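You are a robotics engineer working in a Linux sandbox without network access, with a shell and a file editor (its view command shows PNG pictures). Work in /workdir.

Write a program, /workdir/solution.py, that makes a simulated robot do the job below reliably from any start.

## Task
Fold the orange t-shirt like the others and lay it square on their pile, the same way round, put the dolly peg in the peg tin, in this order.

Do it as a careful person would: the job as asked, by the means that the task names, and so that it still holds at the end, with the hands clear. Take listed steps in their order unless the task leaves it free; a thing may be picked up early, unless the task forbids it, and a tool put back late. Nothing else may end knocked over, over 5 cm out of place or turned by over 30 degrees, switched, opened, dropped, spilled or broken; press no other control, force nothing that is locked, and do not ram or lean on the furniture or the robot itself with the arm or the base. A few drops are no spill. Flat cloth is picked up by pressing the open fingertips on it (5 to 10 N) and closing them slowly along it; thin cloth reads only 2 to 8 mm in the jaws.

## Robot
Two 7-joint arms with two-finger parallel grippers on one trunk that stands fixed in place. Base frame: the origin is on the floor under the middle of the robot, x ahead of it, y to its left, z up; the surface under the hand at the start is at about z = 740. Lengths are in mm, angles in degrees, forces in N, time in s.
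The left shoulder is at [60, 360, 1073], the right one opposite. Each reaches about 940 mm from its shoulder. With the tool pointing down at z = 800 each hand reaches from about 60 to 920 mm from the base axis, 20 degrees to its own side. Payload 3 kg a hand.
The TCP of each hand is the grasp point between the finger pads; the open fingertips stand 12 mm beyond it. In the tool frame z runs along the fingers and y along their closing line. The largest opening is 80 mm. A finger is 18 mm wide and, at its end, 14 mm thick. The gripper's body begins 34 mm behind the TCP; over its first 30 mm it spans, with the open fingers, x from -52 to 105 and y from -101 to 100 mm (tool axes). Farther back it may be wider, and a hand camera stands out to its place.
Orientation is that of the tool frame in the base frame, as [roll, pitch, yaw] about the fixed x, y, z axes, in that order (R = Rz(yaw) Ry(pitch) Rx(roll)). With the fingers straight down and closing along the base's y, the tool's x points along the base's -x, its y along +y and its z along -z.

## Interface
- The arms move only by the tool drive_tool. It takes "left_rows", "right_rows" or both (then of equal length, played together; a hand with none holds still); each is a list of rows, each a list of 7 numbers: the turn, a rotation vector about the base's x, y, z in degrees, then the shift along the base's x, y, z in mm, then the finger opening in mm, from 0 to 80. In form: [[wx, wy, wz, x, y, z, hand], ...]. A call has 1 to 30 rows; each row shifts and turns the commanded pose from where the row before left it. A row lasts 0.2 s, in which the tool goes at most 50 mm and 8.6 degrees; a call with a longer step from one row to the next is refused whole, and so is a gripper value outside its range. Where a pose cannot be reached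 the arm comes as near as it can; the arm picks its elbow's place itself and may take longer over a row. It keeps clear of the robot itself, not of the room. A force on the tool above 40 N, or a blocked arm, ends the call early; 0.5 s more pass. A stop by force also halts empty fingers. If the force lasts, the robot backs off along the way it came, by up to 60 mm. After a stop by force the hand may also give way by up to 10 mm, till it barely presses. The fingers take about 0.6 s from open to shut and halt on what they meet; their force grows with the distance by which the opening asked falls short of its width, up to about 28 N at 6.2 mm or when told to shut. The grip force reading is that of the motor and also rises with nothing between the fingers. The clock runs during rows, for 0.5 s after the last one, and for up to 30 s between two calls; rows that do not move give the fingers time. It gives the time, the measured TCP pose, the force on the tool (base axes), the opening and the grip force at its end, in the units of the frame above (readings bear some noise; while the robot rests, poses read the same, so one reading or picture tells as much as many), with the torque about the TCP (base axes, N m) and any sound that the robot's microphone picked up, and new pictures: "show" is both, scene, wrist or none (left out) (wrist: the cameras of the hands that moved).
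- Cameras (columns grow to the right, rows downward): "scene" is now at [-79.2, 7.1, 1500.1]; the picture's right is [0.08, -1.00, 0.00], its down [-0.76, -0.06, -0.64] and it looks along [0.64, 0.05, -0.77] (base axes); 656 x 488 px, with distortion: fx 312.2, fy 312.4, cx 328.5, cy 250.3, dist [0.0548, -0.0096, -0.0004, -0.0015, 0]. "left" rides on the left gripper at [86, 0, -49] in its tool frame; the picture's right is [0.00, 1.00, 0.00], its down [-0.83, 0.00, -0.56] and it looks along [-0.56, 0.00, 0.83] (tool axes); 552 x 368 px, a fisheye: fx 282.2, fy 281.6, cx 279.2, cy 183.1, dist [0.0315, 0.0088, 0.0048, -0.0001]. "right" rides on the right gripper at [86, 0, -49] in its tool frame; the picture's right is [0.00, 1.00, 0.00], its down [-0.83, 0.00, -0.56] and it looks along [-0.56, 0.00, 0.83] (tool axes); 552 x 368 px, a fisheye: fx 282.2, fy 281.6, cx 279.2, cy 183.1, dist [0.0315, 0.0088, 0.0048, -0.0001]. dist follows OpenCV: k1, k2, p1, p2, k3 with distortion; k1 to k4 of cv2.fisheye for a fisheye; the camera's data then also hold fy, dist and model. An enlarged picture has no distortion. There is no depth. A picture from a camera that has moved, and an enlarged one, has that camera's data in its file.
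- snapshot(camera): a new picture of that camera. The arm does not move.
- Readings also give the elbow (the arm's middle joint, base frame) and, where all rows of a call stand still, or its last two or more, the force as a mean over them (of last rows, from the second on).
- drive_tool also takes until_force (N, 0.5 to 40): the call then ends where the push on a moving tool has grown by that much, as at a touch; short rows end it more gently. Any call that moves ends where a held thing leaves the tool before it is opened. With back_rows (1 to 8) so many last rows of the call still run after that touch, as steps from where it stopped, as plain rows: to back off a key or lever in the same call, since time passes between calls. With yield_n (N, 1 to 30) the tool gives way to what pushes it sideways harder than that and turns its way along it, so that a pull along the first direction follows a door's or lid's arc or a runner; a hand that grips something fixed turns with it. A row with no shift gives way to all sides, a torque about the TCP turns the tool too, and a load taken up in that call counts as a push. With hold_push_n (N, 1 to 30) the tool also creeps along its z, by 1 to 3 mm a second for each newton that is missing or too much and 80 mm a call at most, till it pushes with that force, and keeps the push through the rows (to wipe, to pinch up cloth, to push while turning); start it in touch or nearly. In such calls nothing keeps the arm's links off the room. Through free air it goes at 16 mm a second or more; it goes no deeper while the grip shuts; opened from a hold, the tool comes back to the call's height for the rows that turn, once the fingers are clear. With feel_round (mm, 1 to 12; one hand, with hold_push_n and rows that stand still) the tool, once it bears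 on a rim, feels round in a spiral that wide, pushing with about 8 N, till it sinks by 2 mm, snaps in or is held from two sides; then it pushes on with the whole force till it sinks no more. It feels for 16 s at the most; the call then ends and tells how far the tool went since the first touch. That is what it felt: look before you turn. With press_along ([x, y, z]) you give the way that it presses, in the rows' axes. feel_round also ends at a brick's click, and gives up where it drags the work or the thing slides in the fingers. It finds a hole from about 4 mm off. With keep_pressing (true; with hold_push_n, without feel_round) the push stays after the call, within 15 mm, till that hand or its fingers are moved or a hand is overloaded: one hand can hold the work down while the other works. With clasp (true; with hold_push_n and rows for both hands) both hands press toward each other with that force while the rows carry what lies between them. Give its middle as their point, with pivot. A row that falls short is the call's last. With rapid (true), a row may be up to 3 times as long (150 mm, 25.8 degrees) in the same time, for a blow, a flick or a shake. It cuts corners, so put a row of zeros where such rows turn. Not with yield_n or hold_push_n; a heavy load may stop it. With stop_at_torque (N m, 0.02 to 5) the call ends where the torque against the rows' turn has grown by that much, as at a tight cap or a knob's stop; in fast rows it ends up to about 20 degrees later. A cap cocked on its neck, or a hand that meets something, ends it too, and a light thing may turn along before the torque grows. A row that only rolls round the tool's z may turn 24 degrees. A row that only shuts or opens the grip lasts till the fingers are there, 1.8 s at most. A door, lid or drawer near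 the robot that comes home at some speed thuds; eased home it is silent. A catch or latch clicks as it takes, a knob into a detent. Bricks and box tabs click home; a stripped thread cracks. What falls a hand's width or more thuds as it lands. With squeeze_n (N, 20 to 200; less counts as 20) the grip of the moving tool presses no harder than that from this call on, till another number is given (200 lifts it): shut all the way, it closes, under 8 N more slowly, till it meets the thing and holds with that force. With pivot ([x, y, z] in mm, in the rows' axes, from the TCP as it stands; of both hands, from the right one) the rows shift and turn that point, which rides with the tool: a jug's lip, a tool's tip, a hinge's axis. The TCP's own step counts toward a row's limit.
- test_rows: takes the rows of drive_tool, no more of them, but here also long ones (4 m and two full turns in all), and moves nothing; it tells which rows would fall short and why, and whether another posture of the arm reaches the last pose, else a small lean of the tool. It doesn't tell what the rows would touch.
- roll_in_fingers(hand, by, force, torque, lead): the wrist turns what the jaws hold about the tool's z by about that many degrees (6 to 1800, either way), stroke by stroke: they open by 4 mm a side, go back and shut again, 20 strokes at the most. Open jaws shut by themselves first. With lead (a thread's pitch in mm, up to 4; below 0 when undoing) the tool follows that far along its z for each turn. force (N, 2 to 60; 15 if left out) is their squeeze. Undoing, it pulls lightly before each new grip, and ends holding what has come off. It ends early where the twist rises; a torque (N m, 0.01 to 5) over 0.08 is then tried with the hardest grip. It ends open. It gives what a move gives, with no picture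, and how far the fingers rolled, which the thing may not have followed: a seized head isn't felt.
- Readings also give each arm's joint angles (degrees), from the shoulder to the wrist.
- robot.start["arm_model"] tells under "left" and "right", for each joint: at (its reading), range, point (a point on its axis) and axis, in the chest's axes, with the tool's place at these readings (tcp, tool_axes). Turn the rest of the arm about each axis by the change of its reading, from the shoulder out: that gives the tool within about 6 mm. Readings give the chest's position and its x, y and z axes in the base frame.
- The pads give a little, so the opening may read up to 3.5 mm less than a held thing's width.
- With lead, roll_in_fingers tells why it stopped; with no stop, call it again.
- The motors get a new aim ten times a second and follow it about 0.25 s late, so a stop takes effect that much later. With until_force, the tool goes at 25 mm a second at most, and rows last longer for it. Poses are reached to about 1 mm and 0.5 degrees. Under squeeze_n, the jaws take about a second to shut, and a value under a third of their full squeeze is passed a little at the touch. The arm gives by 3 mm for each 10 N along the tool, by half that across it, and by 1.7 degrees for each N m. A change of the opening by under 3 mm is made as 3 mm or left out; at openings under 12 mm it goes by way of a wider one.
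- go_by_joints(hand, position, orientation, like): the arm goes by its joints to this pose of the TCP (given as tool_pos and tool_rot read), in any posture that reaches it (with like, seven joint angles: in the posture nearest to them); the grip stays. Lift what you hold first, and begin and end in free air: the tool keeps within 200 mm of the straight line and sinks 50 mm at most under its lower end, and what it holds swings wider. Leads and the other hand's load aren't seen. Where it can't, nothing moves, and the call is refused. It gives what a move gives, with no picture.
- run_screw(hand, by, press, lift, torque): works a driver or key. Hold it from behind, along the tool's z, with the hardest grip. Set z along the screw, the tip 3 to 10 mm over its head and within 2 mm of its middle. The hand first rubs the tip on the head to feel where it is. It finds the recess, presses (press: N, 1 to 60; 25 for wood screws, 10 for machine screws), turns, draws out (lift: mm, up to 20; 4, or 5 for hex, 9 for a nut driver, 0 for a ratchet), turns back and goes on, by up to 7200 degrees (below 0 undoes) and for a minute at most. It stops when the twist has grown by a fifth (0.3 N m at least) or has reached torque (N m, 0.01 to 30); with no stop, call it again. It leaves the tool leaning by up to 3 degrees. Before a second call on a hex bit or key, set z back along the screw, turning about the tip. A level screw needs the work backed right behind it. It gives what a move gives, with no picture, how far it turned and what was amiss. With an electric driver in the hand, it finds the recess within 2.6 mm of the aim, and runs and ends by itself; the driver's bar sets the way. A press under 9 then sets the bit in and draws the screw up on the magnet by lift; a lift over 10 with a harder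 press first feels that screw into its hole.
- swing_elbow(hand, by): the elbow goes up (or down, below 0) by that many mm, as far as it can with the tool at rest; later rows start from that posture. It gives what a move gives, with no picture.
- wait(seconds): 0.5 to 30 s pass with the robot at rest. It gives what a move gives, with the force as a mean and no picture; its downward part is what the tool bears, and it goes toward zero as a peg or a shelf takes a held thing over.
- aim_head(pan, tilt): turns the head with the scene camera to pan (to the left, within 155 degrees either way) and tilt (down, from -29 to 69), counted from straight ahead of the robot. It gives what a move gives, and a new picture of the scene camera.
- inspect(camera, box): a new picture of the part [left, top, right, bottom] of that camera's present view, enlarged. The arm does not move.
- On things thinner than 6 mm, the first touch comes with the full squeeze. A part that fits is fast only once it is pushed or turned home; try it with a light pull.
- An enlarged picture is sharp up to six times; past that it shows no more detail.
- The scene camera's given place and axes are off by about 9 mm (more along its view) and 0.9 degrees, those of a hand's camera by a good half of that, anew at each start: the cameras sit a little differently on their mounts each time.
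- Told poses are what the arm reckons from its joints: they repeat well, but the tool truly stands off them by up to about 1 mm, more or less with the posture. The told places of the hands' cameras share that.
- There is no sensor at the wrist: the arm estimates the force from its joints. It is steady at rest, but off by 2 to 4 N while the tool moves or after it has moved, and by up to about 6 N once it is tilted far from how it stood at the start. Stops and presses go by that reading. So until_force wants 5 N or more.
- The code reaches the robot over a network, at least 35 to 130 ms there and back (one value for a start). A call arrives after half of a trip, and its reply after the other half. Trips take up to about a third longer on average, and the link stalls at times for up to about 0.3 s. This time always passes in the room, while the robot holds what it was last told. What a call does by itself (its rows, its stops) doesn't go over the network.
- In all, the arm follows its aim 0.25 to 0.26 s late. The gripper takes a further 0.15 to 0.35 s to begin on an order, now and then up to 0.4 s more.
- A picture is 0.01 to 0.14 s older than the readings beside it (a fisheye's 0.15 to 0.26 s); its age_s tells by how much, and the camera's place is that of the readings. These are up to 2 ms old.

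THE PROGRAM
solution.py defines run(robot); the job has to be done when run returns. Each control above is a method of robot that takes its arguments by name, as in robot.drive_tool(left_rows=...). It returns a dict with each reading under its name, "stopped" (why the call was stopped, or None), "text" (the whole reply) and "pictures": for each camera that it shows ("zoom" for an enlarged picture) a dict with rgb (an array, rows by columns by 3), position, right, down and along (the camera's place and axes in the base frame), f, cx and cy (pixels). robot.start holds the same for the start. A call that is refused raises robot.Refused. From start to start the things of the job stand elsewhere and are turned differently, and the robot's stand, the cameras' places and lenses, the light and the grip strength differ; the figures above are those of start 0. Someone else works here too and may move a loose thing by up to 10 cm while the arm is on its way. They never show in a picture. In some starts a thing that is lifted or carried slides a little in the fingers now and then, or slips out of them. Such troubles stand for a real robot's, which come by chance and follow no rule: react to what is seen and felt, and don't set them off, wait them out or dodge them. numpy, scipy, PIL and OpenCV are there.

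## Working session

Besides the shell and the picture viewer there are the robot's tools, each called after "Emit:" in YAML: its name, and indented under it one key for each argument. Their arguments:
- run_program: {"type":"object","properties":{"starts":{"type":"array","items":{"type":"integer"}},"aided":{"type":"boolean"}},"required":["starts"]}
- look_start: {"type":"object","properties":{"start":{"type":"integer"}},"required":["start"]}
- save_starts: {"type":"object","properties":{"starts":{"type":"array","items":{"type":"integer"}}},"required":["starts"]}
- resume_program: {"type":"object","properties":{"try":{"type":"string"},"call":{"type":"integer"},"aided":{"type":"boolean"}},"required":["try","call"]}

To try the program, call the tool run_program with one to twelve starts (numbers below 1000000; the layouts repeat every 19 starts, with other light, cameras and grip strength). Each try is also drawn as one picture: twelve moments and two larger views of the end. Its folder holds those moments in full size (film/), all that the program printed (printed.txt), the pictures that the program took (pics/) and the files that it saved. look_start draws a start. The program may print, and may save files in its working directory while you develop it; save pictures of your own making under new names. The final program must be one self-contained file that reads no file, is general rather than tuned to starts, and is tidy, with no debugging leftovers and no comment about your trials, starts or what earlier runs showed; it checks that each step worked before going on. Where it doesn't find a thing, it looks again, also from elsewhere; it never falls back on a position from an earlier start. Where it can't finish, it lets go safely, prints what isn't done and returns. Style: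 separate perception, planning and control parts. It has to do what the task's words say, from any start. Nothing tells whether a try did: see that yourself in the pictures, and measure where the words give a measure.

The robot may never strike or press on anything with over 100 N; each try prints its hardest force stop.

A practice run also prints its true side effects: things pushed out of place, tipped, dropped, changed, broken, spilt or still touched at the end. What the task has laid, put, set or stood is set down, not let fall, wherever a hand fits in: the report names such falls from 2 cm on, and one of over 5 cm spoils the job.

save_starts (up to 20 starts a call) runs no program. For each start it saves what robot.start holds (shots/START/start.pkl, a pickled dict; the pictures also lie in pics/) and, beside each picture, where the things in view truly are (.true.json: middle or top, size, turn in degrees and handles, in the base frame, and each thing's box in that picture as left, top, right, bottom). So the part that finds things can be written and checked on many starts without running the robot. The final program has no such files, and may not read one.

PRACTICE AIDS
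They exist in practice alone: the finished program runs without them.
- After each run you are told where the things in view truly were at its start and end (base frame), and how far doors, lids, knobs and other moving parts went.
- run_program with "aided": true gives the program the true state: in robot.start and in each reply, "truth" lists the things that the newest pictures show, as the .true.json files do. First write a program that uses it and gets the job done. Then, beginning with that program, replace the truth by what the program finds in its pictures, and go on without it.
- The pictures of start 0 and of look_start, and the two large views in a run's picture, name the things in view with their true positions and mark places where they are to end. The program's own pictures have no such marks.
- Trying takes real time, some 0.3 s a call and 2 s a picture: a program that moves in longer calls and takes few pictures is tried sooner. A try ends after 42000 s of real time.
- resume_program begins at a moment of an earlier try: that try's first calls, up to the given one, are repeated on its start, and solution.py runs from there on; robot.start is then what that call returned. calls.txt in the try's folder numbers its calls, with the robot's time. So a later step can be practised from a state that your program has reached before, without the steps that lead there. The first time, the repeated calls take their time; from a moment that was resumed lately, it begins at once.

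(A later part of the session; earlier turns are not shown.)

View /workdir/pics/a.png

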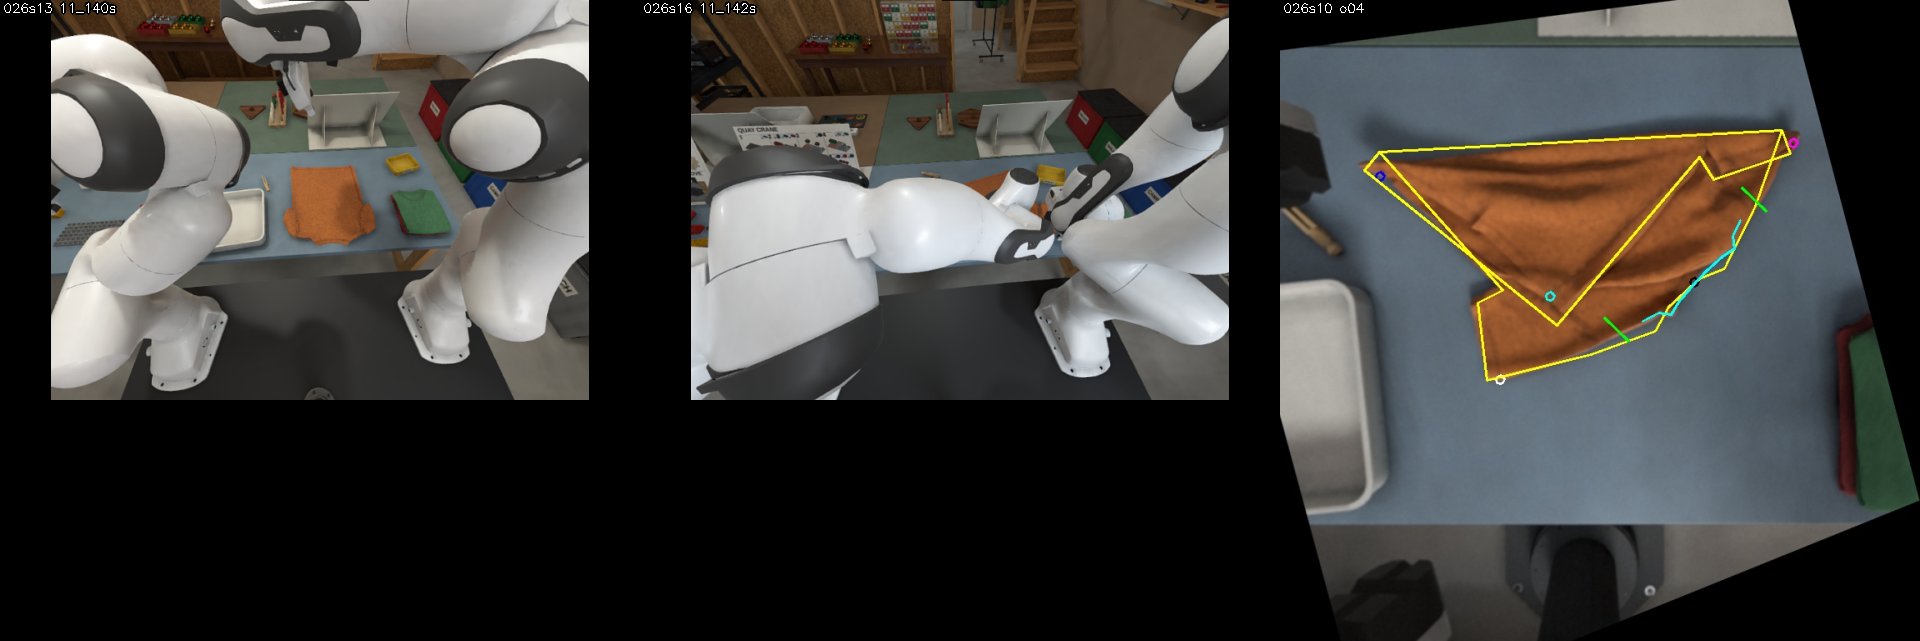

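```bash
cd /workdir && ls . src dev && wc -l src/*.py && cat src/a_common.py src/b1_view.py src/b2_things.py
```

```text
.:
__pycache__
dev
pics
runs
shots
solution.py
src
start0

dev:
base.py
cols.py
e1.py
e10.py
e11.py
e12.py
e13.py
e2.py
e3.py
e4.py
e5.py
e6.py
e7.py
e8.py
e9.py
ed.py
hook.py
last.sh
lay.py
mk.sh
mont.py
rows.py
s1.py
s2.py
s3.py
s4.py
s5.py
s6.py
s7.py
t1.py
t2.py
t3.py

src:
a_common.py
b1_view.py
b2_things.py
b3_shirt.py
b4_slab.py
c1_plan.py
c2_fold.py
d1_arms.py
e1_unfold.py
e2_fold.py
   76 src/a_common.py
  122 src/b1_view.py
   85 src/b2_things.py
  188 src/b3_shirt.py
   46 src/b4_slab.py
  150 src/c1_plan.py
   84 src/c2_fold.py
  133 src/d1_arms.py
  133 src/e1_unfold.py
  169 src/e2_fold.py
 1186 total
"""Fold the orange t-shirt, lay it on the pile of folded shirts, then put the dolly peg in its tin.

Lengths are in mm and angles in degrees, in the base frame. A hand's pose is the vector
[x, y, z, yaw, lean_x, lean_y]: the fingers point down, turned by yaw, and the top of the
hand leans toward (lean_x, lean_y) by that vector's length.
"""
import itertools
from collections import namedtuple

import cv2
import numpy as np
from scipy import ndimage, optimize, stats
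from scipy.spatial.transform import Rotation

TABLE = 740.0
PILE_TOP, TIN_FLOOR, TIN_RIM = TABLE + 42.0, TABLE + 4.0, TABLE + 30.0
PEG_LENGTH, PEG_WIDTH, PEG_OPENING = 100.0, 16.0, 40.0
HANDS = ('left', 'right')
SIDE = {'left': 1.0, 'right': -1.0}
OTHER = {'left': 'right', 'right': 'left'}
DOWN = np.diag([-1.0, 1.0, -1.0])
OPEN = 80.0
# The hands' cameras: place and axes in the tool frame, and their pictures in pixels.
CAMERA = np.array([86.0, 0.0, -49.0])
CAMERA_AXES = np.array([[0.0, 1.0, 0.0], [-0.83, 0.0, -0.56], [-0.56, 0.0, 0.83]])
PICTURE_SIZE, FOCAL_LENGTH = np.array([552, 368]), 282.0


class Setback(Exception):
    """A step did not work; the job lets go, looks again and goes on from what it sees."""


def unit(angle):
    return np.array([np.cos(np.radians(angle)), np.sin(np.radians(angle))])


def heading(vector):
    return np.degrees(np.arctan2(vector[1], vector[0]))


def wrap(angle, period=360.0):
    return (angle + period / 2) % period - period / 2


def length(vectors):
    return np.linalg.norm(vectors, axis=-1)


def turned(points, angle):
    c, s = unit(angle)
    return np.asarray(points, float) @ np.array([[c, s], [-s, c]])


def make_pose(point, z, yaw, lean=(0.0, 0.0)):
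    return np.array([point[0], point[1], z, yaw, lean[0], lean[1]], float)


def at_height(pose, z):
    return make_pose(pose, z, pose[3], pose[4:])


def tool_axes(pose):
    lean = Rotation.from_rotvec([-pose[5], pose[4], 0.0], degrees=True)
    return (lean * Rotation.from_euler('z', pose[3], degrees=True)).as_matrix() @ DOWN


class Frame(namedtuple('Frame', 'origin angle')):
    """A place and a direction on the table."""

    def to_table(self, points):
        return self.origin + turned(points, self.angle)

    def from_table(self, points):
        return turned(np.asarray(points) - self.origin, -self.angle)


# ======================================================================================
# Perception
# ======================================================================================

class Grid:
    """A raster on the table: columns run along x and rows along y."""

    def __init__(self, low, high, cell):
        self.low, self.cell = np.array(low, float), cell
        self.points = np.stack(np.meshgrid(*(np.arange(a, b, cell) for a, b in zip(low, high))), -1)

    def place(self, cells):
        return self.low + np.asarray(cells, float) * self.cell

    def cells(self, points):
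        return (np.asarray(points) - self.low) / self.cell

    def read(self, image, points):
        cells = self.cells(points)
        return ndimage.map_coordinates(image, [cells[..., 1], cells[..., 0]], order=1, mode='nearest')

    def fill(self, *polygons):
        image = np.zeros(self.points.shape[:2], np.uint8)
        for polygon in polygons:
            if len(polygon) > 2:
                cv2.fillPoly(image, [np.round(self.cells(polygon) * 16).astype(np.int32)], 1, shift=4)
        return image > 0

    def outline(self, mask):
        contours, _ = cv2.findContours(mask.astype(np.uint8), cv2.RETR_EXTERNAL, cv2.CHAIN_APPROX_NONE)
        return self.place(max(contours, key=len)[:, 0])


class View:
    """A picture of a hand's camera; mount is that camera's shift and turn off its told place."""

    def __init__(self, picture, pose, mount):
        tool = tool_axes(pose)
        told = np.column_stack([picture['right'], picture['down'], picture['along']])
        self.rgb = np.ascontiguousarray(picture['rgb'])
        self.origin = np.array(picture['position']) + tool @ mount[:3]
        self.axes = Rotation.from_rotvec(tool @ mount[3:], degrees=True).as_matrix() @ told
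        self.centre = np.array([picture['cx'], picture['cy']])
        self.focal = np.array([picture['f'], picture.get('fy', picture['f'])])
        self.fisheye = picture['dist'] if picture.get('model') == 'fisheye' else None

    def from_above(self, grid, z):
        """The picture laid on the level z, and where it shows that level clear of the open fingers."""
        points = np.dstack([grid.points, np.full(grid.points.shape[:2], z)])
        local = (points - self.origin) @ self.axes
        across = length(local[..., :2]) + 1e-9
        angle = np.minimum(np.arctan2(across, local[..., 2]), 1.5)
        radius = np.tan(angle) if self.fisheye is None else angle * np.polyval([*self.fisheye[::-1], 1], angle ** 2)
        pixels = (self.centre + self.focal * local[..., :2] * (radius / across)[..., None]).astype(np.float32)
        inside = np.all((pixels > 1) & (pixels < np.array(self.rgb.shape[1::-1]) - 2), -1)
        fingers = (local[..., 1] > 0.31 * local[..., 2]) & (np.abs(local[..., 0]) > 0.28 * local[..., 2])
        return cv2.remap(self.rgb, pixels, None, cv2.INTER_LINEAR), inside & ~fingers

    def bearings(self, points, z):
        rays = np.column_stack([points, np.full(len(points), z)]) - self.origin
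        return rays / length(rays)[:, None] @ self.axes


def common_features(views):
    """For each two views, the bearings of the small features that both of them show."""
    grid, z, patch = Grid((200, -1000), (1100, 1000), 2.0), TABLE + 10, (15, 15)
    details, usable = [], []
    for view in views:
        rgb, seen = view.from_above(grid, z)
        grey = np.log(rgb.mean(-1) + 6)
        fine = cv2.GaussianBlur(grey, (0, 0), 1) - cv2.GaussianBlur(grey, (0, 0), 5)
        details.append(np.clip(128 + 300 * fine, 0, 255).astype(np.uint8))
        usable.append(ndimage.minimum_filter(seen, 25))
    for i, j in itertools.combinations(range(len(views)), 2):
        mask = (usable[i] & usable[j]).astype(np.uint8)
        first = cv2.goodFeaturesToTrack(details[i], 400, 0.02, 6, mask=mask, blockSize=7)
        if first is None:
            continue
        second = cv2.calcOpticalFlowPyrLK(details[i], details[j], first, None, winSize=patch, maxLevel=2)[0]
        alike = [cv2.matchTemplate(cv2.getRectSubPix(details[i], patch, a), cv2.getRectSubPix(details[j], patch, b),
                                   cv2.TM_CCOEFF_NORMED)[0, 0] > 0.85 for a, b in zip(first[:, 0], second[:, 0])]
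        yield (i, j, views[i].bearings(grid.place(first[alike, 0]), z),
               views[j].bearings(grid.place(second[alike, 0]), z))


def find_mount(shots):
    """How a hand's camera sits, from pictures at several poses: the rays to one feature must meet."""
    mount, usual = np.zeros(6), np.array([3.0, 3.0, 3.0, 0.3, 0.3, 0.3])
    pairs = list(common_features([View(picture, pose, mount) for picture, pose in shots]))

    def misses(trial):
        views = [View(picture, pose, trial) for picture, pose in shots]
        pixels = [np.zeros(0)]
        for i, j, first, second in pairs:
            base = views[j].origin - views[i].origin
            a, b = first @ views[i].axes.T, second @ views[j].axes.T
            spread = np.hypot(length(np.cross(a, base)), length(np.cross(b, base)))
            pixels.append(views[i].focal[0] * (np.cross(a, b) @ base) / (spread + 1e-6))
        return np.concatenate(pixels)

    for limit in (10.0, 2.0, 1.0):
        good = np.abs(misses(mount)) < limit
        mount = optimize.least_squares(lambda m: np.r_[misses(m)[good] / 0.5, m / usual], mount,
                                       loss='soft_l1', x_scale=usual).x
    return mount


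def tint(rgb):
    """Two colour values that do not depend on brightness: warmth and greenness."""
    level = np.log(cv2.GaussianBlur(rgb.astype(np.float32), (0, 0), 0.8) + 6)
    return np.stack([level[..., 0] - level[..., 2], level[..., 1] - (level[..., 0] + level[..., 2]) / 2], -1)


def find_table_tint(views):
    """The table's colour as this camera shows it; all other colours are judged against it."""
    grid = Grid((350, -500), (800, 500), 5.0)
    pictures = [view.from_above(grid, TABLE) for view in views]
    tints = np.concatenate([tint(rgb)[seen] for rgb, seen in pictures])
    usual = np.median(tints, 0)
    return np.median(tints[length(tints - usual) < 0.12], 0)


def blobs(mask, grid, least):
    """The connected parts of a mask that cover at least that many square mm, largest first."""
    _, labels, sizes, _ = cv2.connectedComponentsWithStats(mask.astype(np.uint8))
    areas = sizes[1:, cv2.CC_STAT_AREA] * grid.cell ** 2
    return [labels == index + 1 for index in np.argsort(-areas) if areas[index] >= least]


def depth_inside(mask, grid):
    return np.minimum(cv2.distanceTransform(mask.astype(np.uint8), cv2.DIST_L2, 5), 1e4) * grid.cell


def without_specks(mask, grid, size):
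    cells = int(size / grid.cell) | 1
    return cv2.morphologyEx(mask.astype(np.uint8), cv2.MORPH_OPEN, np.ones((cells, cells), np.uint8)) > 0


class Sight:
    """A view laid on a level of the table and sorted by colour."""

    def __init__(self, view, table_tint, grid, z):
        self.view, self.table_tint, self.grid = view, table_tint, grid
        self.rgb, self.seen = view.from_above(grid, z)
        warm, green = np.moveaxis(tint(self.rgb) - table_tint, -1, 0)
        self.bare = self.seen & (np.abs(warm) < 0.16) & (np.abs(green) < 0.06)
        self.orange = without_specks(self.seen & (warm > 0.8) & (np.abs(green + 0.04) < 0.17), grid, 3)
        self.yellow = without_specks(self.seen & (warm > 0.7) & (green > 0.14), grid, 3)
        self.wood = without_specks(self.seen & (np.abs(warm - 0.62) < 0.28) & (np.abs(green - 0.04) < 0.09), grid, 3)
        self.green = without_specks(self.seen & (warm < 0.45) & (green > 0.19), grid, 3)

    def on_level(self, z):
        return Sight(self.view, self.table_tint, self.grid, z)


class TableMap:
    """Where the table is and what stands on it."""

    GRID = Grid((150, -1050), (1150, 900), 3.0)

    def __init__(self, sights):
        grid = self.GRID
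        self.sights = sights
        bare = blobs(without_specks(self.agreed('bare', 0.3), grid, 12), grid, 1e5)
        if not bare:
            raise Setback('the table is not in sight')
        rows = np.flatnonzero(bare[0].any(1))
        near = grid.points[rows, bare[0][rows].argmax(1)]
        slope, offset = stats.siegelslopes(near[:, 0], near[:, 1])
        outline = grid.outline(bare[0] & (grid.points @ (1, -slope) >= offset))
        self.top = grid.fill(cv2.convexHull(outline.astype(np.float32))[:, 0])
        self.from_edge = depth_inside(self.top, grid) - depth_inside(~self.top, grid)
        self._set_things(self.top & ~bare[0], self.agreed('yellow') | self.agreed('wood'))

    def agreed(self, colour, share=0.5):
        seen = sum(sight.seen.astype(int) for sight in self.sights)
        return sum(getattr(sight, colour).astype(int) for sight in self.sights) > share * seen

    def _set_things(self, things, low):
        grid = self.GRID
        self.things, self.low = without_specks(things & (self.from_edge > 9), grid, 8), low
        tall = without_specks(self.things & (depth_inside(~without_specks(low, grid, 8), grid) > 15), grid, 8)
        self.from_things, self.from_tall = (depth_inside(~mask, grid) - depth_inside(mask, grid)
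                                            for mask in (self.things, tall))

    def update(self, sight):
        """Take in what has moved; what the shirt hides stays as it was last seen."""
        sight = Sight(sight.view, sight.table_tint, self.GRID, TABLE)
        known = ndimage.minimum_filter(sight.seen, 5)
        known &= depth_inside(~ndimage.binary_fill_holes(sight.orange), self.GRID) > 25
        self._set_things(np.where(known, ~sight.bare, self.things),
                         np.where(known, sight.yellow | sight.wood, self.low))

    def leave_out(self, polygon):
        self._set_things(self.things & ~self.GRID.fill(polygon), self.low)

    def clearance(self, points, tall=False):
        """How far points are from all things, or from those that are taller than the tin."""
        return self.GRID.read(self.from_tall if tall else self.from_things, points)

    def inset(self, points):
        return self.GRID.read(self.from_edge, points)

    def room(self, points):
        return np.minimum(self.clearance(points), self.inset(points))
```

```bash
cd /workdir && cat src/b3_shirt.py src/b4_slab.py
```

```text
def mirrored(half):
    return np.vstack([half, np.array(half, float)[::-1] * (1, -1)])


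# The cut of the t-shirt: x runs from the hem to the collar. TRUNK leaves out the sleeves' loose ends.
SHIRT_LENGTH, HEM, SHOULDER_END = 435.0, (0.0, 158.0), (402.0, 133.0)
SHIRT = mirrored([HEM, (265, 160), (255, 192), (337, 246), SHOULDER_END, (SHIRT_LENGTH, 56), (423, 25)])
TRUNK = mirrored([HEM, (265, 160), (270, 182), (368, 188), SHOULDER_END, (SHIRT_LENGTH, 56), (423, 25)])
# The outline of the collar: x runs from between its tips toward the hem.
COLLAR = mirrored([(19, 84), (12, 64), (0, 55), (4, 38), (6, 12)])

Edge = namedtuple('Edge', 'point inward')


class Cloth:
    """The orange shirt as seen from above."""

    def __init__(self, sight):
        parts = blobs(sight.orange, sight.grid, 3000)
        if not parts:
            raise Setback('the orange shirt is not in sight')
        self.sight, self.grid = sight, sight.grid
        self.outline = self.grid.outline(parts[0])
        self.mask = self.grid.fill(self.outline)
        self.points = self.grid.points[self.mask]
        self.middle = self.points.mean(0)
        self.area = len(self.points) * self.grid.cell ** 2
        self.print_shows = bool(blobs(without_specks(self.mask & ~sight.orange & ~sight.bare, self.grid, 9),
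                                      self.grid, 400))

    def edge_at(self, point, radius=45.0):
        """The edge at a point of the outline, and the share of a disc there that is cloth."""
        near = self.points[length(self.points - point) < radius]
        return Edge(point, heading(near.mean(0) - point)), len(near) * (self.grid.cell / radius) ** 2 / np.pi

    def tips(self, away_from):
        """The corners that stick out, first those that are sharp and far from a point."""
        hull = cv2.convexHull(self.outline.astype(np.float32))[:, 0].astype(float)
        ranked = sorted(map(self.edge_at, hull), key=lambda tip: 300 * tip[1] - length(tip[0].point - away_from))
        tips = []
        for edge, _ in ranked:
            if all(length(edge.point - tip.point) > 40 for tip in tips):
                tips.append(edge)
        return tips

    def outermost(self, near, direction, radius):
        """The point of the outline near a place that lies farthest in a direction."""
        distance = length(self.outline - near)
        close = self.outline[distance <= max(radius, distance.min() + 10)]
        return close[np.argmax(close @ unit(direction))]


def cut(polygon, normal, offset):
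    """The part of a polygon where point @ normal <= offset."""
    over = polygon @ normal - offset
    part = []
    for a, b, over_a, over_b in zip(polygon, np.roll(polygon, -1, 0), over, np.roll(over, -1)):
        if over_a <= 0:
            part.append(a)
        if over_a * over_b < 0:
            part.append(a + (b - a) * over_a / (over_a - over_b))
    return np.reshape(part, (-1, 2))


class Lie(namedtuple('Lie', 'x y angle scale_x scale_y crease_angle crease_offset')):
    """How the shirt lies: spread out, with what is beyond one straight crease turned over."""

    NO_CREASE = 1000.0

    def beyond(self, points):
        return np.asarray(points) @ unit(self.crease_angle) - self.crease_offset

    def to_table(self, points):
        folded = points - 2 * np.maximum(self.beyond(points), 0)[..., None] * unit(self.crease_angle)
        return turned(folded * (self.scale_x, self.scale_y), self.angle) + (self.x, self.y)

    def layers(self, shape):
        normal = unit(self.crease_angle)
        return [self.to_table(cut(shape, sign * normal, sign * self.crease_offset)) for sign in (1, -1)]

    def misfit(self, mask, grid):
        """The share of the seen cloth that this lie fails to explain."""
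        trunk, whole = grid.fill(*self.layers(TRUNK)), grid.fill(*self.layers(SHIRT))
        wrong = (trunk & ~mask).sum() + (mask & ~whole).sum() + 0.3 * (whole & ~trunk & ~mask).sum()
        return wrong / mask.sum() + 3 * ((self.scale_x - 0.98) ** 2 + (self.scale_y - 0.98) ** 2)


class LieFinder:
    """Fits the shirt's cut to its outline: coarsely over all creases and turns, then finely."""

    STEP = 5

    def __init__(self):
        grid = Grid((-500, -600), (900, 600), 6.0)
        self.lies = [Lie(0, 0, 0, 0.98, 0.98, 0, Lie.NO_CREASE)]
        for angle in range(0, 180, 10):
            along = SHIRT @ unit(angle)
            self.lies += [Lie(0, 0, 0, 0.98, 0.98, angle, offset)
                          for offset in np.arange(along.min() + 50, along.max() - 40, 20)]
        self.middles, self.spectra, self.areas = map(np.array, zip(*(
            self._signature(grid.fill(*lie.layers(SHIRT)), grid) for lie in self.lies)))

    def _signature(self, mask, grid):
        middle = grid.points[mask].mean(0)
        radii = np.arange(5.0, 340.0, 10.0)
        rings = middle + radii[:, None, None] * unit(np.arange(0, 360, self.STEP)).T
        polar = grid.read(mask.astype(np.float32), rings) * np.sqrt(radii)[:, None]
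        return middle, np.fft.rfft(polar), (polar ** 2).sum()

    def fit(self, cloth, creased):
        """The best lie with or without a crease, and its misfit."""
        grid = Grid(cloth.middle - 360, cloth.middle + 360, 4.0)
        mask = grid.fill(cloth.outline[::4])
        middle, spectrum, _ = self._signature(mask, grid)
        wrong = self.areas[:, None] - 2 * np.fft.irfft((spectrum * self.spectra.conj()).sum(1))
        wrong[ndimage.minimum_filter1d(wrong, 9, axis=1, mode='wrap') < wrong] = np.inf
        wrong[slice(0, 1) if creased else slice(1, None)] = np.inf
        fits = []
        for index, turn in zip(*np.unravel_index(np.argsort(wrong, None)[:16 if creased else 3], wrong.shape)):
            x, y = middle - turned(self.middles[index], turn * self.STEP)
            rough = self.lies[index]._replace(x=x, y=y, angle=turn * self.STEP)
            fits.append(self._refine(rough, mask, grid, 7 if creased else 5))
        return min(fits, key=lambda fit: fit[1])

    @staticmethod
    def _refine(rough, mask, grid, free):
        pivot = np.array([SHIRT_LENGTH / 2, 0.0])

        def varied(change):
            lie = Lie(*(np.array(rough) + np.pad(change, (0, 7 - free)) * (12, 12, 4, 0.03, 0.03, 5, 12)))
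            lie = lie._replace(crease_offset=lie.crease_offset
                               + pivot @ (unit(lie.crease_angle) - unit(rough.crease_angle)))
            x, y = rough.to_table(pivot) - lie.to_table(pivot) + 2 * np.array(lie[:2]) - rough[:2]
            return lie._replace(x=x, y=y)

        best = optimize.minimize(lambda change: varied(change).misfit(mask, grid), np.zeros(free),
                                 method='Nelder-Mead', options={'initial_simplex': np.eye(free + 1, free, -1),
                                                                'xatol': 0.05, 'fatol': 1e-3, 'maxfev': 250})
        return varied(best.x), best.fun


def lies_free(lie, point):
    """Whether a point of the cut has no other part of the shirt over or under it."""
    cover = lie.layers(TRUNK)[int(lie.beyond(point) <= 0)].astype(np.float32)
    return len(cover) < 3 or cv2.pointPolygonTest(cover, lie.to_table(np.array(point, float)), True) < -8


def find_collar(outline, rough):
    """The collar near a rough frame (origin between its tips, x toward the hem), and how far the outline is off it."""
    grid = Grid(rough.origin - 170, rough.origin + 170, 1.0)
    mask = grid.fill(outline)
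    inside = depth_inside(mask, grid) - depth_inside(~mask, grid)
    profile = np.concatenate([np.linspace(a, b, 5) for a, b in zip(COLLAR, COLLAR[1:])])
    origins = rough.to_table(Grid((-40, -40), (41, 41), 2.0).points.reshape(-1, 2))
    fits = []
    for angle in rough.angle + np.arange(-16, 17, 2):
        misses = np.sqrt(np.mean(grid.read(inside, origins[:, None] + turned(profile, angle)) ** 2, 1))
        fits.append((Frame(origins[np.argmin(misses)], angle), misses.min()))
    return min(fits, key=lambda fit: fit[1])


def collar_of(cloth, lie):
    top, below = lie.to_table(np.array([[SHIRT_LENGTH, 0.0], [SHIRT_LENGTH - 10, 0.0]]))
    return find_collar(cloth.outline, Frame(top, heading(below - top)))


def free_shoulders(cloth, lie):
    """The two shoulders as edges, or None where they do not both lie free with the collar between them."""
    collar, miss = collar_of(cloth, lie)
    if miss > 4.4 or not all(lies_free(lie, (390, 105 * side)) for side in (1, -1)):
        return None
    places = collar.to_table([(30, 112), (30, -112)])
    return [Edge(cloth.outline[np.argmin(length(cloth.outline - place))], collar.angle) for place in places]


def free_hem(cloth, lie):
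    """The hem beside its two corners as edges, or None where they do not both lie free."""
    edges = []
    for side in (1, -1):
        inside = np.array([25, (HEM[1] - 25) * side])
        place, within, above, aside = lie.to_table(inside + [(-25, 25 * side), (0, 0), (1, 0), (0, -15 * side)])
        corner = cloth.outermost(place, heading(place - within), 50)
        if length(corner - place) > 55 or not lies_free(lie, inside):
            return None
        edges.append(Edge(corner + aside - within, heading(above - within)))
    return edges


class Slab:
    """Something oblong as seen from above: its frame lies at its middle, with x along its straight sides."""

    def __init__(self, outline, about=None):
        middle, sides, angle = cv2.minAreaRect(outline.astype(np.float32))
        about = angle + 90 * (sides[1] > sides[0]) if about is None else about
        frame = Frame(np.array(middle), about + wrap(angle - about, 90))
        local = frame.from_table(outline)
        flanks = local[np.abs(local[:, 0]) < local[:, 0].max() - 35]
        if len(flanks) > 40:
            slopes = [stats.siegelslopes(*flanks[flanks[:, 1] * side > 0][::3].T[::-1])[0] for side in (1, -1)]
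            frame = Frame(frame.origin, frame.angle + heading((1.0, np.mean(slopes))))
            local = frame.from_table(outline)
        self.outline = outline
        self.frame = Frame(frame.to_table((local.min(0) + local.max(0)) / 2), frame.angle)
        self.size = np.ptp(local, axis=0)
        self.fullness = cv2.contourArea(outline.astype(np.float32)) / self.size.prod()

    def collar(self, direction=1):
        """The collar at the end toward which x points, or at the other end, and how far the outline is off it."""
        end = self.frame.to_table((direction * self.size[0] / 2, 0))
        return find_collar(self.outline, Frame(end, self.frame.angle + 90 + 90 * direction))

    def collar_first(self):
        return self if self.collar()[1] < self.collar(-1)[1] else Slab(self.outline, self.frame.angle + 180)


def find_blob(mask, grid, areas, name):
    """The outline of the largest part of a mask whose area lies in a range."""
    parts = [part for part in blobs(mask, grid, areas[0]) if part.sum() * grid.cell ** 2 < areas[1]]
    if not parts:
        raise Setback(f'{name} is not in sight')
    return grid.outline(parts[0])


def find_peg(wood, ground, grid):
    """The dolly peg: a wooden thing of its length and width with its ground all round it, or None."""
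    found = [(1.3, None)]
    for part in blobs(ndimage.binary_closing(wood, np.ones((int(6 / grid.cell) | 1,) * 2)), grid, 500):
        middle, sides, angle = cv2.minAreaRect(grid.points[part].astype(np.float32))
        around = ground[np.abs(depth_inside(~part, grid) - 12) < 4].mean()
        unlike = abs(max(sides) - PEG_LENGTH) / 30 + abs(min(sides) - PEG_WIDTH) / 20 + 2 * (1 - around)
        found.append((unlike, Frame(np.array(middle), angle + 90 * (sides[1] > sides[0]))))
    return min(found, key=lambda option: option[0])[1]
```

```bash
cd /workdir && cat src/c1_plan.py src/c2_fold.py
```

```text
# ======================================================================================
# Planning
# ======================================================================================

SHOULDER = {hand: np.array([60.0, 360.0 * side, 1073.0]) for hand, side in SIDE.items()}
ARM_LENGTH, WRIST_BACK, WRIST_ASIDE = 703.0, 207.0, 88.0
YAW_RANGE = 145.0
THING_HEIGHT = 55.0
TRAVEL_Z = TABLE + 115.0
# The underside of the gripper's body and of its camera, in the tool frame.
UNDERSIDE = np.array([(x, y, -34.0) for x in (-34, 34) for y in range(-100, 101, 25)]
                     + [(x, y, -34.0) for x in (-52, 70, 105) for y in (-24, 24)])

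Pinch = namedtuple('Pinch', 'pose slide width cost')


def yaw_middle(hand, point):
    """The yaw at which the wrist's last joint stands in the middle of its range."""
    return heading(point[:2] - SHOULDER[hand][:2]) - 45.0 * SIDE[hand]


def within_wrist(hand, point, yaw):
    middle = yaw_middle(hand, point)
    return middle + wrap(yaw - middle)


def in_reach(hand, pose):
    along = tool_axes(pose)[:, 2]
    flange = pose[:3] - WRIST_BACK * along - SHOULDER[hand]
    stretch = np.hypot(flange @ along, length(np.cross(flange, along)) - WRIST_ASIDE)
    return 230.0 < stretch < ARM_LENGTH and abs(pose[3] - yaw_middle(hand, pose)) <= YAW_RANGE


def eased(hand, pose):
    """The pose turned into the wrist's range and leaning toward the shoulder as far as its reach needs."""
    pose = pose.copy()
    middle = yaw_middle(hand, pose)
    pose[3] = np.clip(pose[3], middle - YAW_RANGE + 1, middle + YAW_RANGE - 1)
    home = SHOULDER[hand][:2] - pose[:2]
    while length(home) > 450 and length(pose[4:]) < 54 and not in_reach(hand, pose):
        pose[4:] += 2.0 * home / length(home)
    return pose


def is_clear(pose, width, table):
    """Whether the hand keeps off the table with its body, and off what stands there altogether."""
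    fingers = [(x, side * (width / 2 + 14), 10.0) for x in (-9, 9) for side in (-1, 1)]
    points = pose[:3] + np.vstack([UNDERSIDE, fingers]) @ tool_axes(pose).T
    return points[:len(UNDERSIDE), 2].min() > TABLE + 14 and all(
        np.all(table.clearance(points[points[:, 2] < top, :2], tall) > 14)
        for top, tall in ((TIN_RIM + 8, False), (TABLE + THING_HEIGHT, True)))


def raised_clear(pose, width, table):
    while pose[2] < TRAVEL_Z and not is_clear(pose, width, table):
        pose = at_height(pose, pose[2] + 5)
    return pose


def camera_pose(point, height, yaw, lean=24.0):
    """The pose that holds the hand's camera over a point; at this lean it looks straight down past the fingers."""
    pose = make_pose(point, TABLE + height, yaw, lean * unit(yaw))
    pose[:3] -= tool_axes(pose) @ CAMERA
    return pose


def plan_look(hand, point, height, yaw_now):
    """A pose from which the hand's camera sees a point from above, or from as near there as it gets."""
    easy = SHOULDER[hand][:2] + (450.0, 0.0)
    for share in np.linspace(0, 1, 21):
        for yaw in sorted(range(-270, 271, 15), key=lambda yaw: abs(yaw - yaw_now)):
            pose = camera_pose(point + share * (easy - point), height, yaw)
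            if in_reach(hand, pose):
                return pose
    raise Setback('there is no pose to look from')


def picture_box(pose, point, radius):
    """The part of the hand camera's picture that shows a circle on the table."""
    circle = np.column_stack([point + radius * unit(np.arange(0, 360, 15)).T, np.full(24, TABLE)])
    rays = ((circle - pose[:3]) @ tool_axes(pose) - CAMERA) @ CAMERA_AXES.T
    across = length(rays[:, :2])[:, None]
    pixels = PICTURE_SIZE / 2 + FOCAL_LENGTH * rays[:, :2] / across * np.arctan2(across, rays[:, 2:])
    pixels = np.clip(pixels, 0, PICTURE_SIZE - 1)
    return [int(value) for value in (*pixels.min(0), *pixels.max(0))]


def make_pinch(hand, spot, closing, flip, lean, width=40.0, tilt=1.5):
    """A pinch of an edge: the inner finger stays on the cloth at the spot, the outer one scoops the edge up to it.

    The tilt lowers the outer finger, but not onto the table, where it would jam as it slides.
    """
    slide = (width / 2 - 4) * unit(closing)
    pose = make_pose(spot - width / 2 * unit(closing), TABLE + 12, within_wrist(hand, spot, closing + flip),
                     lean * unit(closing + 90) - tilt * unit(closing))
    return Pinch(pose, slide, width, 0.0)


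def plan_pinch(hand, edge, depth, table, yaw_now, swivel=0):
    """The handiest pinch of an edge that is within reach and clear of other things, or None."""
    spot = edge.point + depth * unit(edge.inward)
    options = []
    for turn, flip, lean in itertools.product(range(-swivel, swivel + 1, 15), (-90, 90), range(-30, 31, 6)):
        pinch = make_pinch(hand, spot, edge.inward + turn, flip, lean)
        twist = 0.05 * abs(pinch.pose[3] - yaw_now) + 0.1 * abs(pinch.pose[3] - yaw_middle(hand, spot))
        options.append(pinch._replace(cost=abs(turn) + 1.5 * abs(lean) + twist))
    for pinch in sorted(options, key=lambda pinch: pinch.cost):
        ends = pinch.pose, pinch.pose + np.r_[pinch.slide, np.zeros(4)]
        if all(in_reach(hand, pose) and is_clear(pose, pinch.width, table) for pose in ends):
            return pinch
    return None


def plan_lane(table):
    """Where to spread the shirt: the frame's origin is at the collar and its x runs to the hem."""
    def along_lane(shape):
        points = np.concatenate([np.linspace(a, b, 5) for a, b in zip(shape, np.roll(shape, -1, 0))])
        return points * (-1, 1) + (SHIRT_LENGTH, 0)

    def lack(have, want):
        return np.maximum(want - have, 0) ** 2

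    origins = Grid((220, -650), (620, 450), 10.0).points.reshape(-1, 1, 2)
    best = []
    for angle in range(-30, 31, 3):
        trunk, whole = (origins + turned(along_lane(shape), angle) for shape in (TRUNK, SHIRT))
        cost = 20 * lack(table.inset(trunk).min(1), 30) + lack(table.clearance(trunk).min(1), 80)
        cost += lack(table.clearance(whole).min(1), 40) + 2.5 * angle ** 2
        for hand, side in SIDE.items():
            reach = length(origins[:, 0] + turned((SHIRT_LENGTH, 80 * side), angle) - SHOULDER[hand][:2])
            cost += 0.1 * lack(740, reach) + 2 * lack(830, reach)
        best.append((cost.min(), Frame(origins[np.argmin(cost), 0], float(angle))))
    return min(best, key=lambda option: option[0])[1]


class Pair(namedtuple('Pair', 'lane yaws span')):
    """Both hands abreast of the lane."""

    def at(self, along, z, aside=0.0):
        return {hand: make_pose(self.lane.to_table((along, aside + side * self.span / 2)), z, self.yaws[hand])
                for hand, side in SIDE.items()}


def plan_drawing(first, last, count=6):
    """A way that lays hanging cloth down behind the hand: level at first, then ever steeper."""
    shares = np.linspace(0, 1, count + 1)
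    return [at_height(first + share * (last - first), first[2] + share ** 1.25 * (last[2] - first[2]))
            for share in shares]


Flap = namedtuple('Flap', 'edge target arch')
FLAP_DEPTH = 24.0


def plan_flaps(cloth, frame, half_width):
    """For each side of the shirt, what is to be turned onto its back next: the sleeve, then the hem's corner."""
    flaps = []
    for side in (1, -1):
        outline = frame.from_table(cloth.outline) * (1, side)
        along, out = outline.T
        hem = along[np.abs(out) < 60].max()
        if out[along < 200].max() > half_width + 32:
            tip = outline[np.argmax(out - 2 * np.maximum(np.abs(along - 112) - 23, 0) - 1e3 * (out < half_width + 30))]
            lands, arch = tip, 55.0
        elif out.max() > half_width + 22:
            corner = outline[np.argmax(along + out)]
            tip = outline[np.argmax(out - 5 * np.abs(along - corner[0] + 22))]
            lands, arch = (hem - 22, HEM[1]), 25.0
        else:
            continue
        target = (lands[0], side * (2 * half_width - lands[1] + FLAP_DEPTH))
        flaps.append(Flap(Edge(frame.to_table(tip * (1, side)), frame.angle - 90 * side), frame.to_table(target), arch))
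    return flaps


def plan_arch(first, last, arch, count=7):
    """A way over half an ellipse."""
    return [first + (last - first) * (1 - cos) / 2 + (0, 0, arch * sin, 0, 0, 0)
            for cos, sin in unit(np.linspace(0, 180, count + 1)[1:]).T]


def plan_flap_hand(flap, depth, table, yaws):
    """The hand that turns a flap over most easily, its pinch and the pose at which it lets go."""
    options = []
    for hand in HANDS:
        pinch = plan_pinch(hand, flap.edge, depth, table, yaws[hand], swivel=60)
        if pinch:
            inward = unit(flap.edge.inward)
            swivel = wrap(heading(pinch.slide) - flap.edge.inward)
            last = make_pose(flap.target - (depth - FLAP_DEPTH) * inward, TABLE + 28, pinch.pose[3] - swivel, 20 * inward)
            options.append((pinch.cost + 1.5 * length(eased(hand, last) - last), hand, pinch, last))
    if not options:
        raise Setback('no hand gets at the side of the shirt')
    return min(options, key=lambda option: option[0])[1:]


def plan_peg_grips(hand, peg, floor, table):
    """The poses in which a hand can hold a peg that lies on a floor, by how the peg then sits in the fingers."""
    grips = {}
    for flip, pitch, roll in itertools.product((0, 180), range(-30, 31, 6), (-18, 18, -12, 12, -6, 6, 0)):
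        lean = pitch * unit(peg.angle) + roll * unit(peg.angle + 90)
        z = floor + 13.5 + 0.4 * abs(roll) + 0.08 * abs(pitch)
        pose = make_pose(peg.origin, z, within_wrist(hand, peg.origin, peg.angle + flip), lean)
        pose[:2] += (z - floor - PEG_WIDTH / 2) * np.radians(lean)
        if in_reach(hand, pose) and (table is None or is_clear(pose, PEG_OPENING, table)):
            twist = abs(pose[3] - yaw_middle(hand, pose))
            grips[flip, pitch] = abs(pitch) / 2 + 2 * abs(roll) + 0.03 * twist, pose
    return grips


def plan_peg_move(peg, tin, table):
    """A hand and its poses to take the peg and to set it down: in the tin, or else where the other hand gets at it."""
    def moves(hand, places, floor, obstacles):
        takes = plan_peg_grips(hand, peg, TABLE, table)
        for extra, place in places:
            for sit, (cost, pose) in plan_peg_grips(hand, place, floor, obstacles).items():
                if sit in takes:
                    yield extra + cost + takes[sit][0], hand, takes[sit][1], pose

    in_tin = [(abs(turn), Frame(tin.origin, tin.angle + flip + turn)) for flip in (0, 180) for turn in (-15, 0, 15)]
    options = [move for hand in HANDS for move in moves(hand, in_tin, TIN_FLOOR, None)]
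    if not options:
        points = Grid((350, -400), (800, 400), 20.0).points.reshape(-1, 2)
        reach = np.max([length(points - SHOULDER[hand][:2]) for hand in HANDS], 0)
        cost = 3 * np.maximum(150 - table.room(points), 0) + np.maximum(reach - 720, 0)
        spot = points[np.argmin(cost + 0.1 * length(points - peg.origin))]
        between = [(0.1 * abs(wrap(angle - peg.angle)), Frame(spot, angle)) for angle in range(0, 360, 30)]
        if length(spot - peg.origin) > 40:
            options = [move for hand in HANDS for move in moves(hand, between, TABLE, table)]
    if not options:
        raise Setback('no hand gets at both the peg and its tin')
    return min(options, key=lambda option: option[0])[1:]
```

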